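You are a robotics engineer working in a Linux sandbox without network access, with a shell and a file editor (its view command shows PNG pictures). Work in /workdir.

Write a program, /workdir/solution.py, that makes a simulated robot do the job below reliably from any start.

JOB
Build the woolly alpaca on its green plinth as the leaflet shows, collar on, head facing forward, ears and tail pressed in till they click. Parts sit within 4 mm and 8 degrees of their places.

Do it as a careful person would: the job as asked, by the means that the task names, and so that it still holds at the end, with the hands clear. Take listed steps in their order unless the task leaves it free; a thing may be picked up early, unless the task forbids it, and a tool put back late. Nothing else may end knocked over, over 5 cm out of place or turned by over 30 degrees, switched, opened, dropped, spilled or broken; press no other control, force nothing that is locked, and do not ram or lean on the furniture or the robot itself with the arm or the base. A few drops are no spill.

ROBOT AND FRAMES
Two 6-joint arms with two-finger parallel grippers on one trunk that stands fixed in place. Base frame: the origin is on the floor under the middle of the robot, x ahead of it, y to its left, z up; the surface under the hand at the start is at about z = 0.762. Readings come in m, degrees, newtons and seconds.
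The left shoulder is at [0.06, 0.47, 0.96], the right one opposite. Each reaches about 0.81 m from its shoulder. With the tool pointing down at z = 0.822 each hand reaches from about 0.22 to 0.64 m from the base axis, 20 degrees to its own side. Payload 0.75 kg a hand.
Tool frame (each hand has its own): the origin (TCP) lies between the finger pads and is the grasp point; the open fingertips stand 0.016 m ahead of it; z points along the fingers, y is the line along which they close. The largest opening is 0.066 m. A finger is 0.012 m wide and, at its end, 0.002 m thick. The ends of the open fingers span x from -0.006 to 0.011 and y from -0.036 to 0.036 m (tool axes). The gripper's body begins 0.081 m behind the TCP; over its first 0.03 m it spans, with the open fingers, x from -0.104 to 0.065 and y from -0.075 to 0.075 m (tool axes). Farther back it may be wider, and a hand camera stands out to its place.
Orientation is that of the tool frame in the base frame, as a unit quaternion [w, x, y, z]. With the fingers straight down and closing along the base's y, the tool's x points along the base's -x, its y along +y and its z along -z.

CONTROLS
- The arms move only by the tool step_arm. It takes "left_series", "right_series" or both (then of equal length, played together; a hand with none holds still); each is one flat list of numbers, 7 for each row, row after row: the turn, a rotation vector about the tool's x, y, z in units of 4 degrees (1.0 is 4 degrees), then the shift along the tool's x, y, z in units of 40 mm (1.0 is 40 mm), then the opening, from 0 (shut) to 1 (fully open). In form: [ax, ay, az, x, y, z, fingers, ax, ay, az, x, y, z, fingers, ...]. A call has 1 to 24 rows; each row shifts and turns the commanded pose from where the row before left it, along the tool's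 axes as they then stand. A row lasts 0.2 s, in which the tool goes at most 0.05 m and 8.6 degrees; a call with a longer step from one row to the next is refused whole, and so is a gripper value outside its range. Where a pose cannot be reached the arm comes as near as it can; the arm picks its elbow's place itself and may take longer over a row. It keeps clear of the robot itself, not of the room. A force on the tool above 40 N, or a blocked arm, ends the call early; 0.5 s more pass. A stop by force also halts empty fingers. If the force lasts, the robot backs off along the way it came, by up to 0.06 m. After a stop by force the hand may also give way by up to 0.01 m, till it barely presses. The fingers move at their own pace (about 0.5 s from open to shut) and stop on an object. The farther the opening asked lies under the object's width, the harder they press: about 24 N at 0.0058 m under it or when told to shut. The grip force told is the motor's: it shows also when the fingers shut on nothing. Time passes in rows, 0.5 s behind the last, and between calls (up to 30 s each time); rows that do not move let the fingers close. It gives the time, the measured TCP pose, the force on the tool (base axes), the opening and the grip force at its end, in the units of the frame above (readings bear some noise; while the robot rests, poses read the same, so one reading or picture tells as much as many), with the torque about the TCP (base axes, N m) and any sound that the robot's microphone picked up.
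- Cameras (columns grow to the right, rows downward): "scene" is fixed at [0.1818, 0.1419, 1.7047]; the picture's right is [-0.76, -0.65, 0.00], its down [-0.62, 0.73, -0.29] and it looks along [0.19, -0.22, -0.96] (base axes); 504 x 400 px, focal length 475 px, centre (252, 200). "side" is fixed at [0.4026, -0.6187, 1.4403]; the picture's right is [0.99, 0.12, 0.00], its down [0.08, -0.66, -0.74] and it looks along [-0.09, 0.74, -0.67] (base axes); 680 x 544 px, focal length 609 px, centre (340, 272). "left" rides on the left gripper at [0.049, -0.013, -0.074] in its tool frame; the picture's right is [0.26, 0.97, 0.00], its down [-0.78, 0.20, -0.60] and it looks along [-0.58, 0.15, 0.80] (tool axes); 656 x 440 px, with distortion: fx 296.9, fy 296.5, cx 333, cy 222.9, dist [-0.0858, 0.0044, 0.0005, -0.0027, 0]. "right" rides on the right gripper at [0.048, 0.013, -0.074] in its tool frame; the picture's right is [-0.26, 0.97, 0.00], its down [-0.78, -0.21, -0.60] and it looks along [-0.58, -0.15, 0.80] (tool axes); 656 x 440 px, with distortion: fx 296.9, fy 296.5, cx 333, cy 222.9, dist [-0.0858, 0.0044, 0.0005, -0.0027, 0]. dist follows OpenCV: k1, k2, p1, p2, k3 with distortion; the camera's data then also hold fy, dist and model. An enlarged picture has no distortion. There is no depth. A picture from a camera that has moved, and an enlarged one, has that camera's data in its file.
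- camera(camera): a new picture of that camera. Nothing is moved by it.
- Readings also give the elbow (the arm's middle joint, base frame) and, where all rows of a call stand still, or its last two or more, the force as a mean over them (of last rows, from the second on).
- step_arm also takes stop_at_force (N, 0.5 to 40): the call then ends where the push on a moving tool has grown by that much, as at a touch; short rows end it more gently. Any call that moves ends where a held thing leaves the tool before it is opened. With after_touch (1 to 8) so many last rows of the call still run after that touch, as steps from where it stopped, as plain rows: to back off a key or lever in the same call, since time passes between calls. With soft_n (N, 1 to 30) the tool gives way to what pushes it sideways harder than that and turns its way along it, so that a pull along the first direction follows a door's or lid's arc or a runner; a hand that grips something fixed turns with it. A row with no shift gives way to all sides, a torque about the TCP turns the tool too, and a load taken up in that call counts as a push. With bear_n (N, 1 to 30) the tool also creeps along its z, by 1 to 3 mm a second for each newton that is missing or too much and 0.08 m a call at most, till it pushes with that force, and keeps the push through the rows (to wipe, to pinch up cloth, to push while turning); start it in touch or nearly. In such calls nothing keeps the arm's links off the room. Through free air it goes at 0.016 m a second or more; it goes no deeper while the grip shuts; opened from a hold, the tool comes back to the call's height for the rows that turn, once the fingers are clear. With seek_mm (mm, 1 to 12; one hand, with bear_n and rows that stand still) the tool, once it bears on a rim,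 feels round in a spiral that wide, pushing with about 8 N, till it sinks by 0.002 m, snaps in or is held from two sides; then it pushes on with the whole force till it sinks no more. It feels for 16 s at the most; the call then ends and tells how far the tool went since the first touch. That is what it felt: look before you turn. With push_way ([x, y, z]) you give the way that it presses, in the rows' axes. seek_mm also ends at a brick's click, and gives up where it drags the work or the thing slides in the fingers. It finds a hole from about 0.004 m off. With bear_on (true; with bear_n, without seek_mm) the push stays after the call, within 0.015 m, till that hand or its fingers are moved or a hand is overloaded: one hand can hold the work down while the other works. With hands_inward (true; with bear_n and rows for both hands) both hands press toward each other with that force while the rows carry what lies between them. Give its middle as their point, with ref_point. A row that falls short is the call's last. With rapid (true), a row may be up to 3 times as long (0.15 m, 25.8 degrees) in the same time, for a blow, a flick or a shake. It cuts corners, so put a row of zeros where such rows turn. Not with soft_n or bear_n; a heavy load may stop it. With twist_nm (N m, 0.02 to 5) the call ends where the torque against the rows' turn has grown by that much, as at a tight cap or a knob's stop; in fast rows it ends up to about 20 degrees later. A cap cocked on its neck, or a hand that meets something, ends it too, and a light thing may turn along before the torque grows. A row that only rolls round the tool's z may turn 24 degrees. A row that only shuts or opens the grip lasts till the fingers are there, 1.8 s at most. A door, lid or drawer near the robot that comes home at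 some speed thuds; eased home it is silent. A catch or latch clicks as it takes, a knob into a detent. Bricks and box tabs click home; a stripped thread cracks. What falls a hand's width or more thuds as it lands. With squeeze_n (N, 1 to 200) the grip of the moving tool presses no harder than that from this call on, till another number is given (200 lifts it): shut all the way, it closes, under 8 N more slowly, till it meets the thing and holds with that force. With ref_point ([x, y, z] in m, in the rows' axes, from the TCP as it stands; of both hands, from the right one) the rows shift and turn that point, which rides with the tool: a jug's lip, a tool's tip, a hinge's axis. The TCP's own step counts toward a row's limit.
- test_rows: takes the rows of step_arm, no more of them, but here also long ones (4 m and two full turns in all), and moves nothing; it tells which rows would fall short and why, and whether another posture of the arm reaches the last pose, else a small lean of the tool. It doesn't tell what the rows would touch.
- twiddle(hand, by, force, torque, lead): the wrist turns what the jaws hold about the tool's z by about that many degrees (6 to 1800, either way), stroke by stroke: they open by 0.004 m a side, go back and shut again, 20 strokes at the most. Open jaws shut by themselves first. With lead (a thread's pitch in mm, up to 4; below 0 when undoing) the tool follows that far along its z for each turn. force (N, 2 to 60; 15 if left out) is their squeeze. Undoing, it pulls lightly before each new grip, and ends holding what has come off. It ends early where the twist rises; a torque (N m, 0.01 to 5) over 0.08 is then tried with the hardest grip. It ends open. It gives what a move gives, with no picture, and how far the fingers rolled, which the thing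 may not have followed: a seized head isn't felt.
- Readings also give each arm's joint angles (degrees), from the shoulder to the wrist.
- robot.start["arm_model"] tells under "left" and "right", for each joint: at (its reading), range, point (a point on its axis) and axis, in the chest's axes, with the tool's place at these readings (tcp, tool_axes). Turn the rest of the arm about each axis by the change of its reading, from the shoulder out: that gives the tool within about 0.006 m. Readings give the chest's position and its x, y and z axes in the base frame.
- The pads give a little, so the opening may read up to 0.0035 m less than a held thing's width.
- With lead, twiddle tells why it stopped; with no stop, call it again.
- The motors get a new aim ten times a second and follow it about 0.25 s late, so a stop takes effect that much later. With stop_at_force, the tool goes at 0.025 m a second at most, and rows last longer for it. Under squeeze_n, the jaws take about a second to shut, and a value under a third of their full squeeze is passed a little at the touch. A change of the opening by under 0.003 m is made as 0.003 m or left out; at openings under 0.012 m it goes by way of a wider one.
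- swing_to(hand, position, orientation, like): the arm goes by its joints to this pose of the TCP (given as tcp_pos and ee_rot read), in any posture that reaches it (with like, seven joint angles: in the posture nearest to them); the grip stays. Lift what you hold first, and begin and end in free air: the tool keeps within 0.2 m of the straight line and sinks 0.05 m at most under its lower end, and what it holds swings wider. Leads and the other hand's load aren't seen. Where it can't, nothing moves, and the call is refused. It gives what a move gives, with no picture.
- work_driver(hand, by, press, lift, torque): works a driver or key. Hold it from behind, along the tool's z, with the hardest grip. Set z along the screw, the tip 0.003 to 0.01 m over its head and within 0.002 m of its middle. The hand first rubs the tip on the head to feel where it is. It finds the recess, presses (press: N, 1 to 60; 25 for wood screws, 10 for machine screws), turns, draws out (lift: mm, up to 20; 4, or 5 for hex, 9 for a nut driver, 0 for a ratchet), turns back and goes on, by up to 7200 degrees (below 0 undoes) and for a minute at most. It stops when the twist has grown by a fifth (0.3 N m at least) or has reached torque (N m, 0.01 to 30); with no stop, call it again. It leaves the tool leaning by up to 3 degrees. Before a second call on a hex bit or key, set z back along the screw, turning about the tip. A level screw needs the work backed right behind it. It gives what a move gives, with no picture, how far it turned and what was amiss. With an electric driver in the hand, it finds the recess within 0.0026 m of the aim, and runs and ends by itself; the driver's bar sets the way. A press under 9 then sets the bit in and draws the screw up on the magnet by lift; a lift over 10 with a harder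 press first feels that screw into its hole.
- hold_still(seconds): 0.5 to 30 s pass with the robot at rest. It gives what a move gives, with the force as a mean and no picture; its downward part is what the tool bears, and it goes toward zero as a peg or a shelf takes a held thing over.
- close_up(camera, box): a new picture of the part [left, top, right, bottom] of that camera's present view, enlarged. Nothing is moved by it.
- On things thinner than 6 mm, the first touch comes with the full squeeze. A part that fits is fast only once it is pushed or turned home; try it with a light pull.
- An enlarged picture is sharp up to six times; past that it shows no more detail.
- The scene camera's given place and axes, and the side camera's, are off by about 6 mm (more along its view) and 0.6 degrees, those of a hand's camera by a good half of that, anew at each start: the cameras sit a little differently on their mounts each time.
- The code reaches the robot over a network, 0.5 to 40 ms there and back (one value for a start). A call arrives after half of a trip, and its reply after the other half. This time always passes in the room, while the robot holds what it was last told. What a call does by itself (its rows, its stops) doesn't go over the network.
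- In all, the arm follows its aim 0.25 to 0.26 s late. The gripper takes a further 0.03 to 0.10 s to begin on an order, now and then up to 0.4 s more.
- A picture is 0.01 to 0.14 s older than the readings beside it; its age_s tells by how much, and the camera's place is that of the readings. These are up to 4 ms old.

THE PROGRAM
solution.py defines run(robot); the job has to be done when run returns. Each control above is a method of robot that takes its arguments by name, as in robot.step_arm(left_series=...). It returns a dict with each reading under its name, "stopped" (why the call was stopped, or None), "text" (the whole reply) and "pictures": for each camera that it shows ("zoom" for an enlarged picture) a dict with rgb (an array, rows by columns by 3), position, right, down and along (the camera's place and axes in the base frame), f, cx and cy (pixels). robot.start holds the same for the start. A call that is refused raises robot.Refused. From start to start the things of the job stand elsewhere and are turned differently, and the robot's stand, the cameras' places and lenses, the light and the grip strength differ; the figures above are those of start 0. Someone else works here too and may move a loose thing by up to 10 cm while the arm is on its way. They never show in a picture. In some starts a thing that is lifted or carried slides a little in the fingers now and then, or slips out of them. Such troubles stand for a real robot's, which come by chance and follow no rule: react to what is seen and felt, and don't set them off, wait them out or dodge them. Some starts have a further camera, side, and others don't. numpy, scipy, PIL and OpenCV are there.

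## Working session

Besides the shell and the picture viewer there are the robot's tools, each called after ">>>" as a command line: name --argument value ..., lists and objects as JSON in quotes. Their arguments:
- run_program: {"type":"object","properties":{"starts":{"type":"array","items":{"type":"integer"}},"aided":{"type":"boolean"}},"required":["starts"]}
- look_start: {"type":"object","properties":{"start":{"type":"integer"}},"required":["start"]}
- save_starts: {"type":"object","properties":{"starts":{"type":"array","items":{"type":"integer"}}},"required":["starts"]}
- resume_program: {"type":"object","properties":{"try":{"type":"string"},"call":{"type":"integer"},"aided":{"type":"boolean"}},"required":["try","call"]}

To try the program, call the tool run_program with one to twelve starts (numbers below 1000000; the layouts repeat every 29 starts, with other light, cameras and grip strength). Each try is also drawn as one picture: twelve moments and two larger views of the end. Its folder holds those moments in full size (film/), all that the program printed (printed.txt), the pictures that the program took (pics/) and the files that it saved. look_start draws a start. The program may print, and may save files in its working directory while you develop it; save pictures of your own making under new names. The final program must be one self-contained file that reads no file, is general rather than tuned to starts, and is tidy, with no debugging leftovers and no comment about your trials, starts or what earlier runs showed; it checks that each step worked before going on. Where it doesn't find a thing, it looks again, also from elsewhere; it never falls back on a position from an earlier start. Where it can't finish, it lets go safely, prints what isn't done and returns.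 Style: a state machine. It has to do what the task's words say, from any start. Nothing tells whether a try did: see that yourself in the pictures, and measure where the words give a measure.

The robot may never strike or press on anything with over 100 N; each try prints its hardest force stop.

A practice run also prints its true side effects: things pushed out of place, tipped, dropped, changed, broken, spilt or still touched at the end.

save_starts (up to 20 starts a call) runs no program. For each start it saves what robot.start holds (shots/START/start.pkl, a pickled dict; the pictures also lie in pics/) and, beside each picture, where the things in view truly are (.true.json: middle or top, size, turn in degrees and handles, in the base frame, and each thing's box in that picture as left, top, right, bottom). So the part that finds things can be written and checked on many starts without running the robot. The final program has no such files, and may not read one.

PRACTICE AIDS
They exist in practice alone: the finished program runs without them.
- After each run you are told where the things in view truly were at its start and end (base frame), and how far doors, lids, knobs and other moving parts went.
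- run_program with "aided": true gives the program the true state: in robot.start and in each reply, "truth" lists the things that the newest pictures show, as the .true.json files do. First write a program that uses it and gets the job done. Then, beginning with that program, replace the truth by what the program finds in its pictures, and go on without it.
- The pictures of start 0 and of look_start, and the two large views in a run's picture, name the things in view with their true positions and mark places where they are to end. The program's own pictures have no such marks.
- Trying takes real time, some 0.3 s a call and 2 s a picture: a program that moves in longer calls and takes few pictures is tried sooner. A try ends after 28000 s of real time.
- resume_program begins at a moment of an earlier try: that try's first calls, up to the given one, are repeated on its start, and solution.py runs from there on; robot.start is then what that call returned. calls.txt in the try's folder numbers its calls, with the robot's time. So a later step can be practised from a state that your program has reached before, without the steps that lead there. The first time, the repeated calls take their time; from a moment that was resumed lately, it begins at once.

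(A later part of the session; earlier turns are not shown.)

View /workdir/m.png

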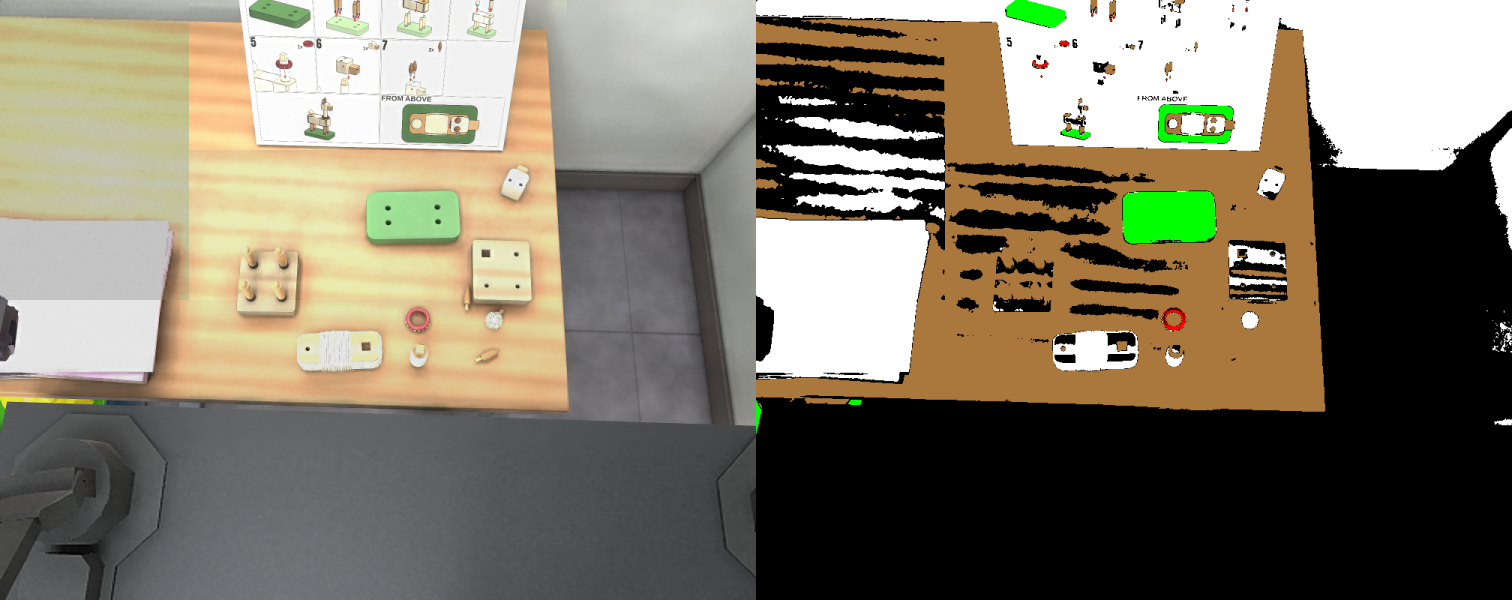

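```bash
cd /workdir && wc -l src/*.py dev/tools.py && cat src/g_senses.py
```

```text
   334 src/a_geometry.py
   341 src/b_vision.py
   180 src/c_parts.py
   351 src/d_arm.py
   430 src/e_plan.py
   176 src/f_search.py
   445 src/g_senses.py
   565 src/h_job.py
    86 dev/tools.py
  2908 total


# ----------------------------------------------------------------------------------------------
# The workplace: what stands where, how to look at it, and how to get about in it
# ----------------------------------------------------------------------------------------------

PARKED = np.radians([-11.7, -40.7, 120.0, 0.0, 100.2, -11.7])
FOUND, SURE = 0.5, 0.78
ENLARGED = 4
KIT = ("leaflet", "plinth", "body", "leg rack", "parts rack", "head", "collar", "neck", "tail", "ear", "ear")


def zoom_box(lens, size, camera, points, most):
    """The part of a camera's picture that holds the points, enlarged at most so many times."""
    pixels, depth = project(lens, camera.world, points)
    size = np.array(size, float)
    pixels = np.clip(pixels[depth > 0.02], 0, size) if (depth > 0.02).any() else np.array([(0, 0), size])
    low, high = pixels.min(0), pixels.max(0)
    half = size / 2 * np.clip(((high - low) / size).max(), 1 / most, 0.999)
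    centre = np.clip((low + high) / 2, half + 0.01, size - half - 0.01)
    return [float(v) for v in (*(centre - half), *(centre + half))]


def ball(centre, radius):
    return centre + radius * np.vstack([np.eye(3), -np.eye(3)])


def jolt(thing):
    """By how much a thing may have been displaced unseen."""
    pivot = thing.local[:3, :3] @ hub(thing)
    if thing.parent is None:
        return rest_doubt(thing, 4)
    if thing.parent.name == "tool":
        return without_spin(thing, spread((3.5, 0.3, 3.5), 14 if thing.name == "tail" else (3, 11, 3), pivot))
    return spread((1, 1, 4), 4)


class Workplace:
    """The things on the table and the two arms, as far as the pictures have shown them."""

    def __init__(self, robot):
        self.robot, self.belief, self.random = robot, Belief(), np.random.default_rng(0)
        self.arms = [Arm(robot, hand, self.belief) for hand in HANDS]
        picture = robot.start["pictures"]["scene"]
        self.lens, self.size = {k: v for k, v in picture.items() if k != "rgb"}, picture["rgb"].shape[1::-1]
        self.overhead = Frame("scene", camera_pose(picture))
        self.belief.restart(self.overhead, spread(9, 0.7))
        self.kit, self.clutter = [Frame(name, shape=SHAPES[name]) for name in KIT], []
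        for hole in RACK_HOLES:
            self.kit.append(Frame("leg", pose(p=np.array(hole) * MM), self.named("leg rack")[0], SHAPES["leg"]))
            self.belief.restart(self.kit[-1], spread((0.3, 0.3, 0.1), 0.6))
        self.lost, self.mirages, self.calibrated, self.upset = set(self.kit), [], set(), False

    @property
    def things(self):
        return [t for t in self.kit if t not in self.lost] + self.clutter

    def named(self, name):
        return [t for t in self.kit if t.name == name]

    def family(self, thing):
        """The thing and all that it carries."""
        return [thing] + [t for t in self.kit if thing in t.chain()[1:]]

    def other(self, arm):
        return self.arms[arm is self.arms[0]]

    def blockers(self):
        return self.things + [limb for arm in self.arms for limb in arm.limbs]

    def obstacles(self, arm):
        return Solids([t for t in self.things if t is not arm.held] + self.other(arm).limbs + [STAND])

    def lose(self, thing):
        thing.hang_on(None)
        self.lost |= set(self.family(thing))

    # Pictures

    def snap(self, arm, points, most=4.0):
        """A picture of the points from the arm's camera."""
        box = zoom_box(arm.lens, arm.size, arm.camera, points, most)
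        picture = self.robot.close_up(camera=arm.hand, box=box)["pictures"]["zoom"]
        arm.read_picture(picture)
        return Shot(picture, arm.camera)

    def survey_shot(self):
        """The whole work area from overhead, pieced together from enlarged pictures. They are brought to the whole
        picture's exposure, but keep the highlights that are blown out in it."""
        whole = self.robot.camera(camera="scene")["pictures"]["scene"]["rgb"]
        tile = np.array(self.size) // ENLARGED
        area = [(x, y, TABLE_Z) for x in np.linspace(*AREA[:, 0], 12) for y in np.linspace(*AREA[:, 1], 16)]
        cells = np.clip(project(self.lens, self.overhead.world, area)[0] // tile, 0, ENLARGED - 1).astype(int)
        rgb = np.float32(cv2.resize(whole, None, fx=ENLARGED, fy=ENLARGED, interpolation=cv2.INTER_CUBIC))
        for cell in np.unique(cells, axis=0):
            box = [int(v) for v in (*(cell * tile), *((cell + 1) * tile))]
            picture = self.robot.close_up(camera="scene", box=box)["pictures"]["zoom"]
            left, top = cell * self.size
            patch, sharp = rgb[top:top + self.size[1], left:left + self.size[0]], np.float32(picture["rgb"])
            fair = np.maximum(patch, sharp) < 240
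            sharp *= (patch[fair].sum() + 1) / (sharp[fair].sum() + 1)
            patch[:] = sharp * cv2.blur(patch + 2, (25, 25)) / cv2.blur(np.minimum(sharp, 255) + 2, (25, 25))
        return Shot(dict(picture, rgb=rgb, cx=picture["cx"] + left, cy=picture["cy"] + top), self.overhead)

    # Keeping track of known things

    def refit(self, shots, thing, score):
        """Fits the thing afresh from guesses all around, as if it had been jolted; keeps that if it is better."""
        covariance, family = self.belief.covariance.copy(), [t for t in self.family(thing) if t not in self.lost]
        self.belief.loosen(thing, jolt(thing))
        fit = Fit(self.belief, shots, family, self.blockers(), [thing])
        best = score + 0.05, None
        firm = Solids([t for t in self.things if t.name in FLAT and t not in family and thing.parent is None])
        for k in range(14):
            fit.jump(self.random.multivariate_normal(np.zeros(6), fit.prior * (k > 0), method="eigh"))
            if k % 2 == 0:
                fit.lock_on(40)
            merit = fit.run(6).agreement() - 0.004 * fit.strain()
            if merit > best[0] and firm.distances(bulk_of(thing), MM).min() > -1.5 * MM:
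                best = merit, fit.change
            if best[0] > SURE + 0.04:
                break
        if best[1] is None:
            self.belief.covariance = covariance
            fit.undo()
        else:
            fit.jump(best[1])

    def study(self, shots, targets=()):
        """Corrects the belief by the shots. Gives, for each thing that they show enough of, how well it matched,
        and notes it as an upset if something else has plainly been moved."""
        blockers, scores = self.blockers(), {}
        things = [t for t in self.things if t.name in SHAPES and t.name != "leaflet"
                  and (t.name not in SMALL or t.parent is not None or t in targets)
                  and any(s.shows(apply(t.world, t.shape.cloud(20))).any() for s in shots)]
        for attempt in range(4):
            if not things:
                break
            fit = Fit(self.belief, shots, things, blockers).run()
            scores.update({t: fit.agreement(t) for t in things if fit.seen(t) >= 16})
            self.upset |= any(t.parent is None and t not in targets and fit.seen(t) >= 40 and scores[t] < 0.12
                              for t in things)
            doubtful = [t for t in targets if t in things and scores.get(t, 1) < SURE]
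            wrong = [t for t in things if scores.get(t, 1) < FOUND - 0.05]
            if doubtful and attempt == 0:
                fit.undo()
                for target in doubtful:
                    self.refit(shots, target, scores[target])
            elif wrong:
                fit.undo()
                things = [t for t in things if t not in wrong]
            else:
                fit.keep()
                break
        for part in self.things:
            if part.name in SMALL and part.parent is None:
                if lies_flat(part):
                    yaw, spot = heading(part.world[:3, 2]), apply(part.world, hub(part))
                    part.local = resting(part, *RESTS[part.name][0][:2], yaw, spot)
                part.local = shifted(part.local, max(-raised(part) - 0.7 * MM, 0) * UP)
        return scores

    # Finding lost things

    def try_place(self, shots, search, others, guess, unusual):
        """Fits the searched thing from a guess at its place; gives its score, its evidence and the open fit."""
        thing, family = search.thing, search.family
        thing.local, doubt = guess, 0
        if thing.name in HANDLING:
            rise = lift_clear(thing, Solids([t for t in others if t.name in FLAT]), shots[0].camera.world[:3, 3])
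            doubt = 0.2 * np.outer(rise, rise) + spread(0, 6) * rise.any()
            unusual = unusual and not rise.any()
        self.belief.restart(thing, rest_doubt(thing, 25) + doubt)
        fit = Fit(self.belief, shots, family, others + family).run(4 if thing.name in SMALL else 8)
        edges, tint = (float(v[0, 0]) for v in search.merits(0, Solids(others + family), 200, 3))
        score = tint * (0.6 * fit.agreement() + 0.4 * min(edges / 0.6, 1)) - 0.004 * fit.strain() - 0.1 * unusual
        if thing.name in HANDLING and not is_plausible(thing, Solids([t for t in others if t in self.things])):
            score = 0.0
        return score, (score - 0.33) * fit.seen(), fit

    def locate(self, shot, thing, rests, least):
        """Searches the shot for a lost thing at rest. If it scores the least, it is taken up with its place."""
        family, last, best = self.family(thing), thing.local, (0.0, 0.0, None)
        others = [t for t in self.blockers()
                  if t not in family and (t.name != "unseen" or shot.camera is self.overhead)]
        search = Search(shot, family, others)
        mirages = [place for name, place in self.mirages if name == thing.name and shot.camera is self.overhead]
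        for guess in search.guesses(rests, 16):
            if all(norm(apply(guess[0], hub(thing)) - place) > 0.015 for place in mirages):
                score, evidence, fit = self.try_place([shot], search, others, *guess)
                fit.undo()
                best = max(best, (evidence, score, guess), key=lambda option: option[0])
        if best[1] < least:
            thing.local = last
            return best[1]
        self.try_place([shot], search, others, *best[2])[2].keep()
        self.lost -= set(family)
        self.clutter = [t for t in self.clutter
                        if t.name != "unseen" or Solids([t]).distances(middle(thing)[None], MM)[0] > 0]
        return best[1]

    def sockets(self, part):
        """The free seats, and for a leg the free holes of its rack, in which the part may stand."""
        places = [step[1:] for step in STEPS + [("leg", "leg rack", RACK_HOLES)] if step[0] == part.name]
        seats = [seat for base, holes in places for seat in seats_on(part.name, self.named(base)[0], holes)]
        return [seat for seat in seats if seat.base not in self.lost and all(
            norm((t.world - seat_pose(seat))[:3, 3]) > 8 * MM for t in self.named(part.name) if t not in self.lost)]

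    def locate_in_socket(self, shot, part):
        """Looks whether a lost part stands in a socket. If it does, it is taken up with its place."""
        family, last = self.family(part), part.local
        for seat in self.sockets(part):
            part.parent, part.local = seat.base, seat.local
            self.belief.restart(part, 0.1 * jolt(part))
            fit = Fit(self.belief, [shot], family, self.blockers() + family).run(3)
            if fit.seen() >= 16 and fit.agreement() - 0.004 * fit.strain() > FOUND + 0.12:
                fit.keep()
                self.lost -= set(family)
                return
            fit.undo()
        part.parent, part.local = None, last

    def find_lost(self, shot):
        """Searches the shot for all that is lost, the large and plain things first."""
        for thing in self.kit:
            if thing.name == "collar" and shot.camera is self.overhead and not self.calibrated:
                self.clutter = find_clutter(shot, [t for t in self.kit if t not in self.lost])
            if thing in self.lost and thing.parent is None and self.calibrated:
                self.locate_in_socket(shot, thing)
            rests = RESTS[thing.name]
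            if thing in self.lost and thing.parent is None and thing.name not in SMALL and len(rests) > 1:
                self.locate(shot, thing, rests[:1], SURE - 0.06)
            if thing in self.lost and thing.parent is None:
                self.locate(shot, thing, rests, FOUND + 0.1 * (thing.name in ("ear", "leg")))

    def take_stock(self, shot):
        """Checks every thing against a wide shot, and searches it for those that are not where they were.
        Parts that seem to be gone from their sockets are then looked at closely."""
        for _ in range(2):
            scores = self.study([shot], [t for t in self.things if t.parent is None and t.name in SHAPES])
            for thing, score in scores.items():
                if thing.parent is None and score < FOUND - 0.05:
                    self.lose(thing)
            lost = set(self.lost)
            self.find_lost(shot)
            if all(len(self.family(t)) == 1 for t in lost - self.lost):
                break
        for part in sorted(scores, key=lambda t: len(t.chain())):
            if scores[part] < 0.25 and part not in self.lost and part.parent is not None and part.parent in self.kit:
                if not self.calibrated or not self.confirm(part):
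                    self.lose(part)

    def vantages(self, spot):
        """The views of a spot on the table that a free hand can take: the arm, its readings and its camera's place."""
        solids = Solids(self.things + [STAND])
        for arm, swing, elevation in itertools.product(self.arms, (0, 35, -35, 70, -70), (75, 55, 35)):
            T = viewing_pose(arm, spot, heading(spot - arm.origin) + swing * DEG, elevation * DEG, 0.24)
            cost, angles = best_posture(arm, T)
            if arm.held is None and cost < 8 and clearance(arm, angles, arm.width, solids) > ROOM - MM:
                yield arm, angles, (T @ arm.camera.local)[:3, 3]

    def sweep(self, wanted):
        """Looks over the table with the hands' cameras till the wanted things are found: first near where they
        were, and where the overhead camera doesn't see."""
        cells = np.array([(x, y, TABLE_Z + 0.007) for x in np.arange(0.2, 0.66, 0.02)
                          for y in np.arange(-0.32, 0.35, 0.02)])
        cells[Solids([t for t in self.things if t.name in FLAT]).distances(cells, MM) < 0, 2] += 0.023
        solids = Solids(self.things)
        cells = cells[solids.distances(cells, MM) > 0]
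        near = np.linalg.norm(cells[:, None] - cells, axis=2) < 0.075
        gaps = np.min([np.linalg.norm((cells - middle(t))[:, :2], axis=1) for t in wanted], axis=0)
        chances = (np.exp(-(gaps / 0.1) ** 2) + 0.03) * (1 + 5 * solids.hide(cells, self.overhead.world[:3, 3]))
        for _ in range(14):
            if self.lost.isdisjoint(wanted):
                return
            k = np.argmax(near @ chances + 8 * chances)
            views = [(near[k] & ~solids.hide(cells, eye, 3 * MM), arm, angles)
                     for arm, angles, eye in self.vantages(cells[k])]
            if views:
                seen, arm, angles = max(views, key=lambda view: view[0] @ chances)
                self.travel(arm, angles)
                shot = self.snap(arm, ball(cells[k], 0.1), 1.8)
                self.study([shot])
                self.find_lost(shot)
                chances[seen] *= 0.12
            chances[near[k]] *= 0.5

    # Getting about

    def travel(self, arm, goal):
        """Takes the arm through free air to the readings, with the other one out of its way."""
        load = None if arm.held is None else apply(arm.held.local, arm.held.shape.cloud(8))
        if clearance(arm, goal, arm.width, Solids(self.other(arm).limbs), tips=False) < 0.012:
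            self.park(self.other(arm))
        path, room = find_way(arm, goal, self.obstacles(arm), load)
        if room < 0 and self.park(self.other(arm), insist=False):
            path, room = find_way(arm, goal, self.obstacles(arm), load)
        if room < -0.012:
            raise Halted("no way through")
        arm.follow(path)

    def park(self, arm, insist=True):
        """Folds an empty arm away, out of the overhead camera's view; tells whether it moved."""
        if arm.held is not None or norm(arm.angles - PARKED) < 8 * DEG:
            return False
        path, room = find_way(arm, PARKED, self.obstacles(arm))
        if room < (-0.012 if insist else 0):
            return False
        arm.follow(path)
        return True

    def view(self, arm, target, views, thing=None):
        """Goes to the first that it can of some views (swing, elevation, roll, distance) of the target; for a thing,
        to those first that show the most of it. Tells whether it did."""
        bearing = heading(target - arm.origin)
        poses = [viewing_pose(arm, target, bearing + swing * DEG, elevation * DEG, distance, roll * DEG)
                 for swing, elevation, roll, distance in views]
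        if thing is not None:
            screens = Solids([t for t in self.things if t is not thing])
            points = apply(thing.world, thing.shape.cloud(6))
            poses.sort(key=lambda T: round(5 * screens.hide(points, apply(T, arm.camera.local[:3, 3])).mean()))
        for T in poses:
            angles = min(arm.postures(T), key=lambda q: abs(q[3]), default=None)
            if angles is not None and clearance(arm, angles, arm.width, Solids(self.things + [STAND])) > ROOM - MM:
                if clearance(arm, angles, arm.width, self.obstacles(arm)) < ROOM - MM:
                    self.park(self.other(arm))
                if clearance(arm, angles, arm.width, self.obstacles(arm)) > ROOM - MM:
                    self.travel(arm, angles)
                    return True
        return False

    def lay_anew(self, shot, ear, score):
        """An ear looks much the same end for end, and tilted or flat. Lays it flat, either way round, if the shot
        shows it better so; gives its score."""
        best = score + (0.04 if lies_flat(ear) else -0.04), score, ear.local
        spot = shot.on_level(shot.project(apply(ear.world, hub(ear)))[0], TABLE_Z + 6 * MM)[0]
        for yaw in heading(ear.world[:3, 2]) + np.array([0, math.pi]):
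            ear.local = resting(ear, *RESTS["ear"][0][:2], yaw, spot)
            self.belief.restart(ear, jolt(ear))
            score = self.study([shot], [ear]).get(ear, 0)
            if score > best[0] and norm(apply(ear.world, hub(ear)) - spot) < 0.012:
                best = score + 0.04, score, ear.local
        ear.local = best[2]
        self.belief.restart(ear, 0.1 * jolt(ear))
        return best[1]

    def shows_part(self, shot, part):
        """Studies a close shot of the part; tells whether the part is there, or None if the shot can't tell."""
        root = part.chain()[-1]
        scores = self.study([shot], list(dict.fromkeys([root, part])))
        if part not in scores:
            return None
        if part.name == "ear" and part is root and raised(part) < 6 * MM and scores[part] < SURE - 0.08:
            return self.lay_anew(shot, part, scores[part]) > FOUND + 0.03
        return scores[part] > FOUND + 0.08 * (part.name != "tail") and scores.get(root, 1) > FOUND - 0.1

    def confirm(self, part):
        """Looks closely at a part, with the other hand too if need be; gives false if the looks speak against it."""
        elevations, verdict = (75, 62, 50) if part.parent is None else (35, 20, 55), True
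        views = [(swing, elevation, 0, 0.2) for elevation in elevations for swing in (0, 30, -30)]
        for thing in part.chain():
            self.belief.loosen(thing, (0.3 if thing is part else 0.1) * jolt(thing))
        for arm in sorted(self.arms, key=lambda arm: norm(middle(part) - arm.origin)):
            if arm.held is None and self.view(arm, middle(part), views, part):
                shown = self.shows_part(self.snap(arm, ball(middle(part), 0.07)), part)
                if shown:
                    return True
                verdict &= shown is None
        return verdict

    def lock_on(self, arm, shot, things):
        """Fits the things to a wide shot from the arm's camera, however that is rolled; tells whether they match."""
        fit, best = Fit(self.belief, [shot], things, self.blockers()), (0.0, None)
        fit.sample()
        doubt = np.mean([fit.doubt(match) for match in fit.matches] or [0])
        for spin in (0, 2.5, -2.5, 5, -5, 7.5, -7.5, 10, -10) if doubt > 3 else (0,):
            fit.undo()
            arm.linkage.displace(arm.linkage.errors, np.radians([0, 0, 0, 0, 0, spin]))
            if doubt > 3:
                fit.resume().lock_on(min(3.5 * doubt, 75))
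            best = max(best, (fit.run(6).agreement(), fit.change), key=lambda pair: pair[0])
            if best[0] > SURE:
                break
        if best[0] < FOUND + 0.1:
            fit.undo()
            return False
        fit.jump(best[1])
        fit.run(3).keep()
        return True

    def calibrate(self, arm):
        """Looks at the kit from several postures, which shows how the arm and its camera truly sit."""
        kit, good = [t for t in self.things if t.name in SHAPES and t.name not in SMALL + ("leaflet",)], 0
        centre = np.mean([middle(t) for t in kit if t.name in ("plinth", "body", "leg rack", "parts rack", "head")], 0)
        for view in ((0, 62, 0, 0.34), (12, 72, 65, 0.30), (-25, 42, 20, 0.29), (10, 50, -30, 0.27),
                     (-10, 76, -85, 0.29), (0, 70, -10, 0.26), (-12, 55, 45, 0.33), (5, 58, -55, 0.33)):
            if good < 6 and self.view(arm, centre, [view]):
                picture = self.robot.camera(camera=arm.hand)["pictures"][arm.hand]
                arm.read_picture(picture)
                good += self.lock_on(arm, Shot(picture, arm.camera), kit)
        if good >= 3:
            self.calibrated.add(arm)
        self.park(arm)

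    def watch(self, eye, arm, postures, points):
        """Posts the idle arm where it sees the points from the side, clear of the other arm's postures."""
        focus, now, scenes = points.mean(0), arm.angles, []
        for angles in postures:
            arm.set_angles(angles)
            scenes.append(Solids([t for t in self.things if t is not arm.held] + arm.limbs + [STAND]))
        rival = heading(focus - arm.camera.world[:3, 3])
        arm.set_angles(now)
        scenes.append(self.obstacles(eye))
        best = math.inf, None
        for swing, elevation, distance in itertools.product(range(-60, 61, 20), (15, 28, 42), (0.22, 0.28)):
            T = viewing_pose(eye, focus, heading(focus - eye.origin) + swing * DEG, elevation * DEG, distance)
            cost, angles = best_posture(eye, T)
            if cost < 6:
                camera = (T @ eye.camera.local)[:3, 3]
                cost = (0.3 * cost + 3 * scenes[-2].hide(points, camera).mean() + 5 * (distance - 0.22)
                        + abs(math.cos(heading(focus - camera) - rival)) + abs(elevation - 28) / 60
                        + 0.3 * norm(angles - eye.angles))
                if cost < best[0] and min(clearance(eye, angles, eye.width, s) for s in scenes) > 0.025:
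                    best = cost, angles
        if best[1] is None:
            self.park(eye)
        elif norm(best[1] - eye.angles) > 4 * DEG:
            self.travel(eye, best[1])
        return best[1] is not None

    def free_spots(self, part, count=7):
        """Roomy places on the table, amid the kit, to set a part down at; each with a cost."""
        others = [t for t in self.things if t is not part]
        hull = cv2.convexHull(np.float32([middle(t)[:2] for t in self.things if t.name in HANDLING or t.name in FLAT]))
        spots = np.array([(x, y, TABLE_Z + 0.008) for x in np.arange(0.27, 0.56, 0.01)
                          for y in np.arange(max(hull[:, 0, 1].min(), -0.22), 0.25, 0.01)])
        radius = np.linalg.norm(part.shape.corners - hub(part), axis=1).max()
        rooms = Solids(others + [STAND]).distances(spots, radius + 0.05) - radius
        outside = np.array([max(-cv2.pointPolygonTest(hull, tuple(s[:2]), True), 0) for s in spots])
        plinth = np.linalg.norm(spots - middle(self.named("plinth")[0]), axis=1)
        costs, found = (0.05 - rooms) * 60 + 25 * outside + 3 * plinth, []
        for k in np.argsort(costs):
            if len(found) < count and rooms[k] > 0.004 and all(norm(spots[k] - s) > 0.07 for _, s in found):
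                found.append((costs[k], spots[k]))
        return found
```

```bash
cd /workdir && cat dev/tools.py && cat dev/stitch.py && cat build.py
```

```text
import pickle,time,os,copyreg,json,traceback,resource
np.set_printoptions(precision=2,suppress=True,linewidth=200)
U=np.repeat([MM,DEG],3)
class Log:
    def __init__(s,robot): s.r=robot;s.start=robot.start;s.Refused=robot.Refused;s.n=0;s.L=[];s.f=open('trace.txt','w');s.clock=0;s.truth=[]
    def __getattr__(s,n):
        def f(**k):
            try: r=getattr(s.r,n)(**k)
            except s.Refused as e: note('REFUSED',n,e);raise
            s.n+=1;s.clock=r.get('clock',s.clock)
            for p in r.get('pictures',{}).values(): p['call']=s.n
            s.L.append((n,k,{a:b for a,b in r.items() if a not in('pictures','text')}))
            if r.get('heard') or r.get('stopped'): note('REPLY',r.get('heard'),r.get('stopped'))
            s.truth=r.get('truth',[]) or s.truth
            return r
        return f
LOG=None
def note(*a):
    print('[%d]'%LOG.n,*[('%.2f'%x if isinstance(x,float) else x) for x in a],file=LOG.f,flush=True)
def draw(shot,things,blockers):
    im=shot.rgb[:,:,::-1].copy();S=Solids(blockers)
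    for t in things:
        if not len(t.shape.edges): continue
        s=edge_samples(shot,t,S,6,150)
        if not len(s.points): continue
        for a,c in zip(shot.project(apply(t.world,s.points))[0],s.cues): cv2.circle(im,tuple(int(x*16) for x in a),12,[(255,255,0),(255,0,255),(0,255,255)][c],-1,cv2.LINE_AA,4)
    return im
def snapshot(w,shots,targets):
    frames=list(dict.fromkeys([f for t in w.kit+w.blockers()+list(w.belief.slots) for f in t.chain()]));ix={f:i for i,f in enumerate(frames)}
    return dict(frames=[(f.name,ix.get(f.parent),f.local,getattr(f,'reading',None),getattr(f,'errors',None),w.belief.slots.get(f)) for f in frames],cov=w.belief.covariance.copy(),
      shots=[(s.lens,ix[s.camera],cv2.imencode('.jpg',s.rgb[:,:,::-1],[1,97,cv2.IMWRITE_JPEG_SAMPLING_FACTOR,cv2.IMWRITE_JPEG_SAMPLING_FACTOR_444])[1]) for s in shots],targets=[ix[t] for t in targets],kit=[ix[t] for t in w.kit],lost=[ix[t] for t in w.lost],
      clutter=[t.shape.pieces[0].facets for t in w.clutter],arms=[dict(tool=ix[a.tool],camera=ix[a.camera],linkage=ix[a.linkage],shoulder=ix[a.shoulder],width=a.width,held=ix.get(a.held)) for a in w.arms],overhead=ix[w.overhead],truth=LOG.truth)
def hook(cls,name):
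    def deco(f):
        g=getattr(cls,name);setattr(cls,name,lambda *a,**k: f(g,*a,**k))
    return deco
@hook(Workplace,'study')
def _(g,self,shots,targets=()):
    os.makedirs('ov',exist_ok=True);n=shots[0].lens['call'];f='ov/%04d.pkl'%n
    if not os.path.exists(f): pickle.dump(snapshot(self,shots,targets),open(f,'wb'))
    before={t:t.world for t in targets};t0=time.process_time();sc=g(self,shots,targets)
    note('study',[s.lens['call'] for s in shots],' '.join('%s%s=%.2f'%('*'*(t in targets),t.name,v) for t,v in sc.items() if t in targets or v<.55),*[(twist_between(before[t],t.world)/U).round(1) for t in targets[-2:]],'%.1fs'%(time.process_time()-t0))
    for s in shots: cv2.imwrite('ov/%04d.jpg'%s.lens['call'],draw(s,self.things,self.blockers()),[1,85])
    return sc
@hook(Workplace,'locate')
def _(g,self,shot,thing,rests,least):
    r=g(self,shot,thing,rests,least);note('locate',thing.name,len(rests),float(r),thing not in self.lost,(apply(thing.world,hub(thing))/MM).round(),'tilt %.0f'%(angle_between(thing.world[:3,2],UP)/DEG));return r
@hook(Workplace,'lock_on')
def _(g,self,arm,shot,things):
    os.makedirs('ov',exist_ok=True);n=shot.lens['call'];pickle.dump(snapshot(self,[shot],[]),open('ov/%04d.pkl'%n,'wb'))
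    r=g(self,arm,shot,things);note('lock',r,np.degrees(arm.linkage.errors).round(1));return r
@hook(Workplace,'locate_in_socket')
def _(g,self,shot,part): g(self,shot,part);note('socket',part.name,part not in self.lost)
@hook(Arm,'settle')
def _(g,self,goal,point,tolerance,*a,**k):
    n=LOG.n;m=self.miss(goal,point);r=g(self,goal,point,tolerance,*a,**k);note('settle',r,LOG.n-n,(m/U).round(1)[:3],'->',(self.miss(goal,point)/U).round(1));return r
@hook(Arm,'nudge')
def _(g,self,goal,point,push=None):
    m=self.miss(goal,point);b=self.angles;c=self.drive.command;tr=self.drive.trim;g(self,goal,point,push);self.force=np.array(LOG.L[-1][2][self.hand+'_ft_force']);NUD.append((LOG.n,self.hand,push,b,c,tr,STEP[0],self.angles,self.force))
    note('  n',push,(m/U).round(1)[:3],'->',(self.miss(goal,point)/U).round(1),'F',self.force.round(),*(['h %.1f'%(JOB.height()/MM)] if JOB.holding else []))
NUD=[];STEP=[0]
@hook(Drive,'best_step')
def _(g,*a): STEP[0]=g(*a);return STEP[0]
@hook(Arm,'grip')
def _(g,self,o): g(self,o);note('grip',o/MM,self.width/MM)
@hook(Workplace,'travel')
def _(g,self,arm,goal):
    t=time.process_time();g(self,arm,goal);note('travel',arm.hand,np.degrees(goal).round(),'err',np.degrees(arm.angles-goal).round(1),'%.1fs'%(time.process_time()-t))
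for _s in State:
    if _s is not State.DONE:
        @hook(Job,_s.name.lower())
        def _(g,self,_s=_s):
            global JOB
            JOB=self;t=time.process_time();note('==',_s.name)
            try: r=g(self)
            except Halted as e: note('HALTED',e);raise
            if r is State.SHOVE: note('SHOVE',self.part.name,self.arm.hand,(middle(self.part)/MM).round(),((self.setting.seat.local-self.part.world)[:3,3]/MM).round(),(self.part.world@self.grasp.hold.pose)[:3,2],'%.1fs'%(time.process_time()-t))
            if r is State.REACH: note('PLAN',self.part.name,self.arm.hand,'to',self.setting.seat.name,(self.setting.seat.local[:3,3]/MM).round(),'tilt %.0f open %.0f w %.0f'%(math.copysign(math.acos(-self.grasp.hold.pose[2,2])/DEG,-self.grasp.hold.pose[2,0]),self.grasp.opening/MM,self.grasp.hold.width),'%.1fs'%(time.process_time()-t))
            if _s is State.CHECK and self.setting.seat.base is not TABLE: o,a=offset_from(self.setting.seat,self.part);note('RESULT',self.part.name,self.part in self.seated,(o/MM).round(1),a/DEG,'click',self.arm.clicked,'misses',self.misses)
            return r
def run(robot):
    global LOG
    LOG=Log(robot);t=time.time()
    try: Job(LOG).run()
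    except Exception: note('CRASH',traceback.format_exc());raise
    finally: pickle.dump(NUD,open('nud.pkl','wb'));pickle.dump(LOG.L,open('log.pkl','wb'));note('END wall',time.time()-t,'cpu',time.process_time(),'clock',LOG.clock,'MB',resource.getrusage(0).ru_maxrss//1000)
import sys
exec(open('/workdir/dev/rs.py').read())
class Replay:
    Refused=Exception
    def __init__(s,d,n):
        s.fs=sorted(glob.glob(f'/workdir/runs/{d}/pics/*.png'));s.k=[i for i,f in enumerate(s.fs) if f.endswith('scene.png')][1]
        s.start=pickle.load(open(f'/workdir/shots/{n%29}/start.pkl','rb'));s.start['pictures']['scene']=s.pic([f for f in s.fs if f.endswith('000_scene.png')][0])
    def pic(s,f):
        p={a:np.array(b) if isinstance(b,list) else b for a,b in json.load(open(f[:-3]+'json')).items()};p['rgb']=np.ascontiguousarray(cv2.imread(f)[:,:,::-1]);return p
    def camera(s,camera): s.k+=1;return {'pictures':{'scene':s.pic(s.fs[s.k-1])}}
    def close_up(s,camera,box): s.k+=1;return {'pictures':{'zoom':s.pic(s.fs[s.k-1])}}
def tints(sh):
    im=cv2.resize(np.clip(sh.rgb[:,:,::-1]*min(1,255/np.percentile(sh.rgb,99)),0,255).astype(np.uint8),None,fx=.5,fy=.5,interpolation=cv2.INTER_AREA)
    T=sh.tint_maps>0
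    o=np.zeros_like(im);o[T[WHITE]]=(255,255,255);o[T[WOOD]]=(60,120,170);o[T[GREEN]]=(0,255,0);o[T[RED]]=(0,0,255)
    return cv2.resize(np.hstack([im,o]),None,fx=.75,fy=.75,interpolation=cv2.INTER_AREA)
for a in sys.argv[1:]:
    r,n=map(int,a.split('_'));w=Workplace(Replay('%03d_start%d'%(r,n),n));sh=w.survey_shot();S={};g=w.locate
    def loc(shot,thing,rests,least): S[thing]=g(shot,thing,rests,least);return S[thing]
    w.locate=loc;w.take_stock(sh)
    sys.argv=sys.argv[:1];T=[]
    for c in ('scene','side','left','right'):
        f=f'/workdir/shots/{n%29}/pics/000_{c}.true.json'
        if os.path.exists(f): d=json.load(open(f));T+=d if isinstance(d,list) else d.get('things',d)
    F=from_truth(T)
    print(a,' '.join('%s%s=%.2f'%(t.name[:6],'(LOST)' if t in w.lost else '(BAD)' if min([norm(middle(t)-middle(f)) for f in F if f.name==t.name] or [0])>.04 else '',S.get(t,-1)) for t in w.kit if t.name!='leg'),flush=True)
    cv2.imwrite('/workdir/m.png',tints(sh))
import glob,sys
src=''.join(open(f).read() for f in sorted(glob.glob('/workdir/src/*.py')))
open('/workdir/dev/lib.py','w').write(src)
if len(sys.argv)>1 and sys.argv[1]=='final': open('/workdir/solution.py','w').write(src)
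elif len(sys.argv)>1: open('/workdir/solution.py','w').write(src+'\n\n'+''.join(open(f'/workdir/dev/{n}.py').read() for n in sys.argv[1:]))
```

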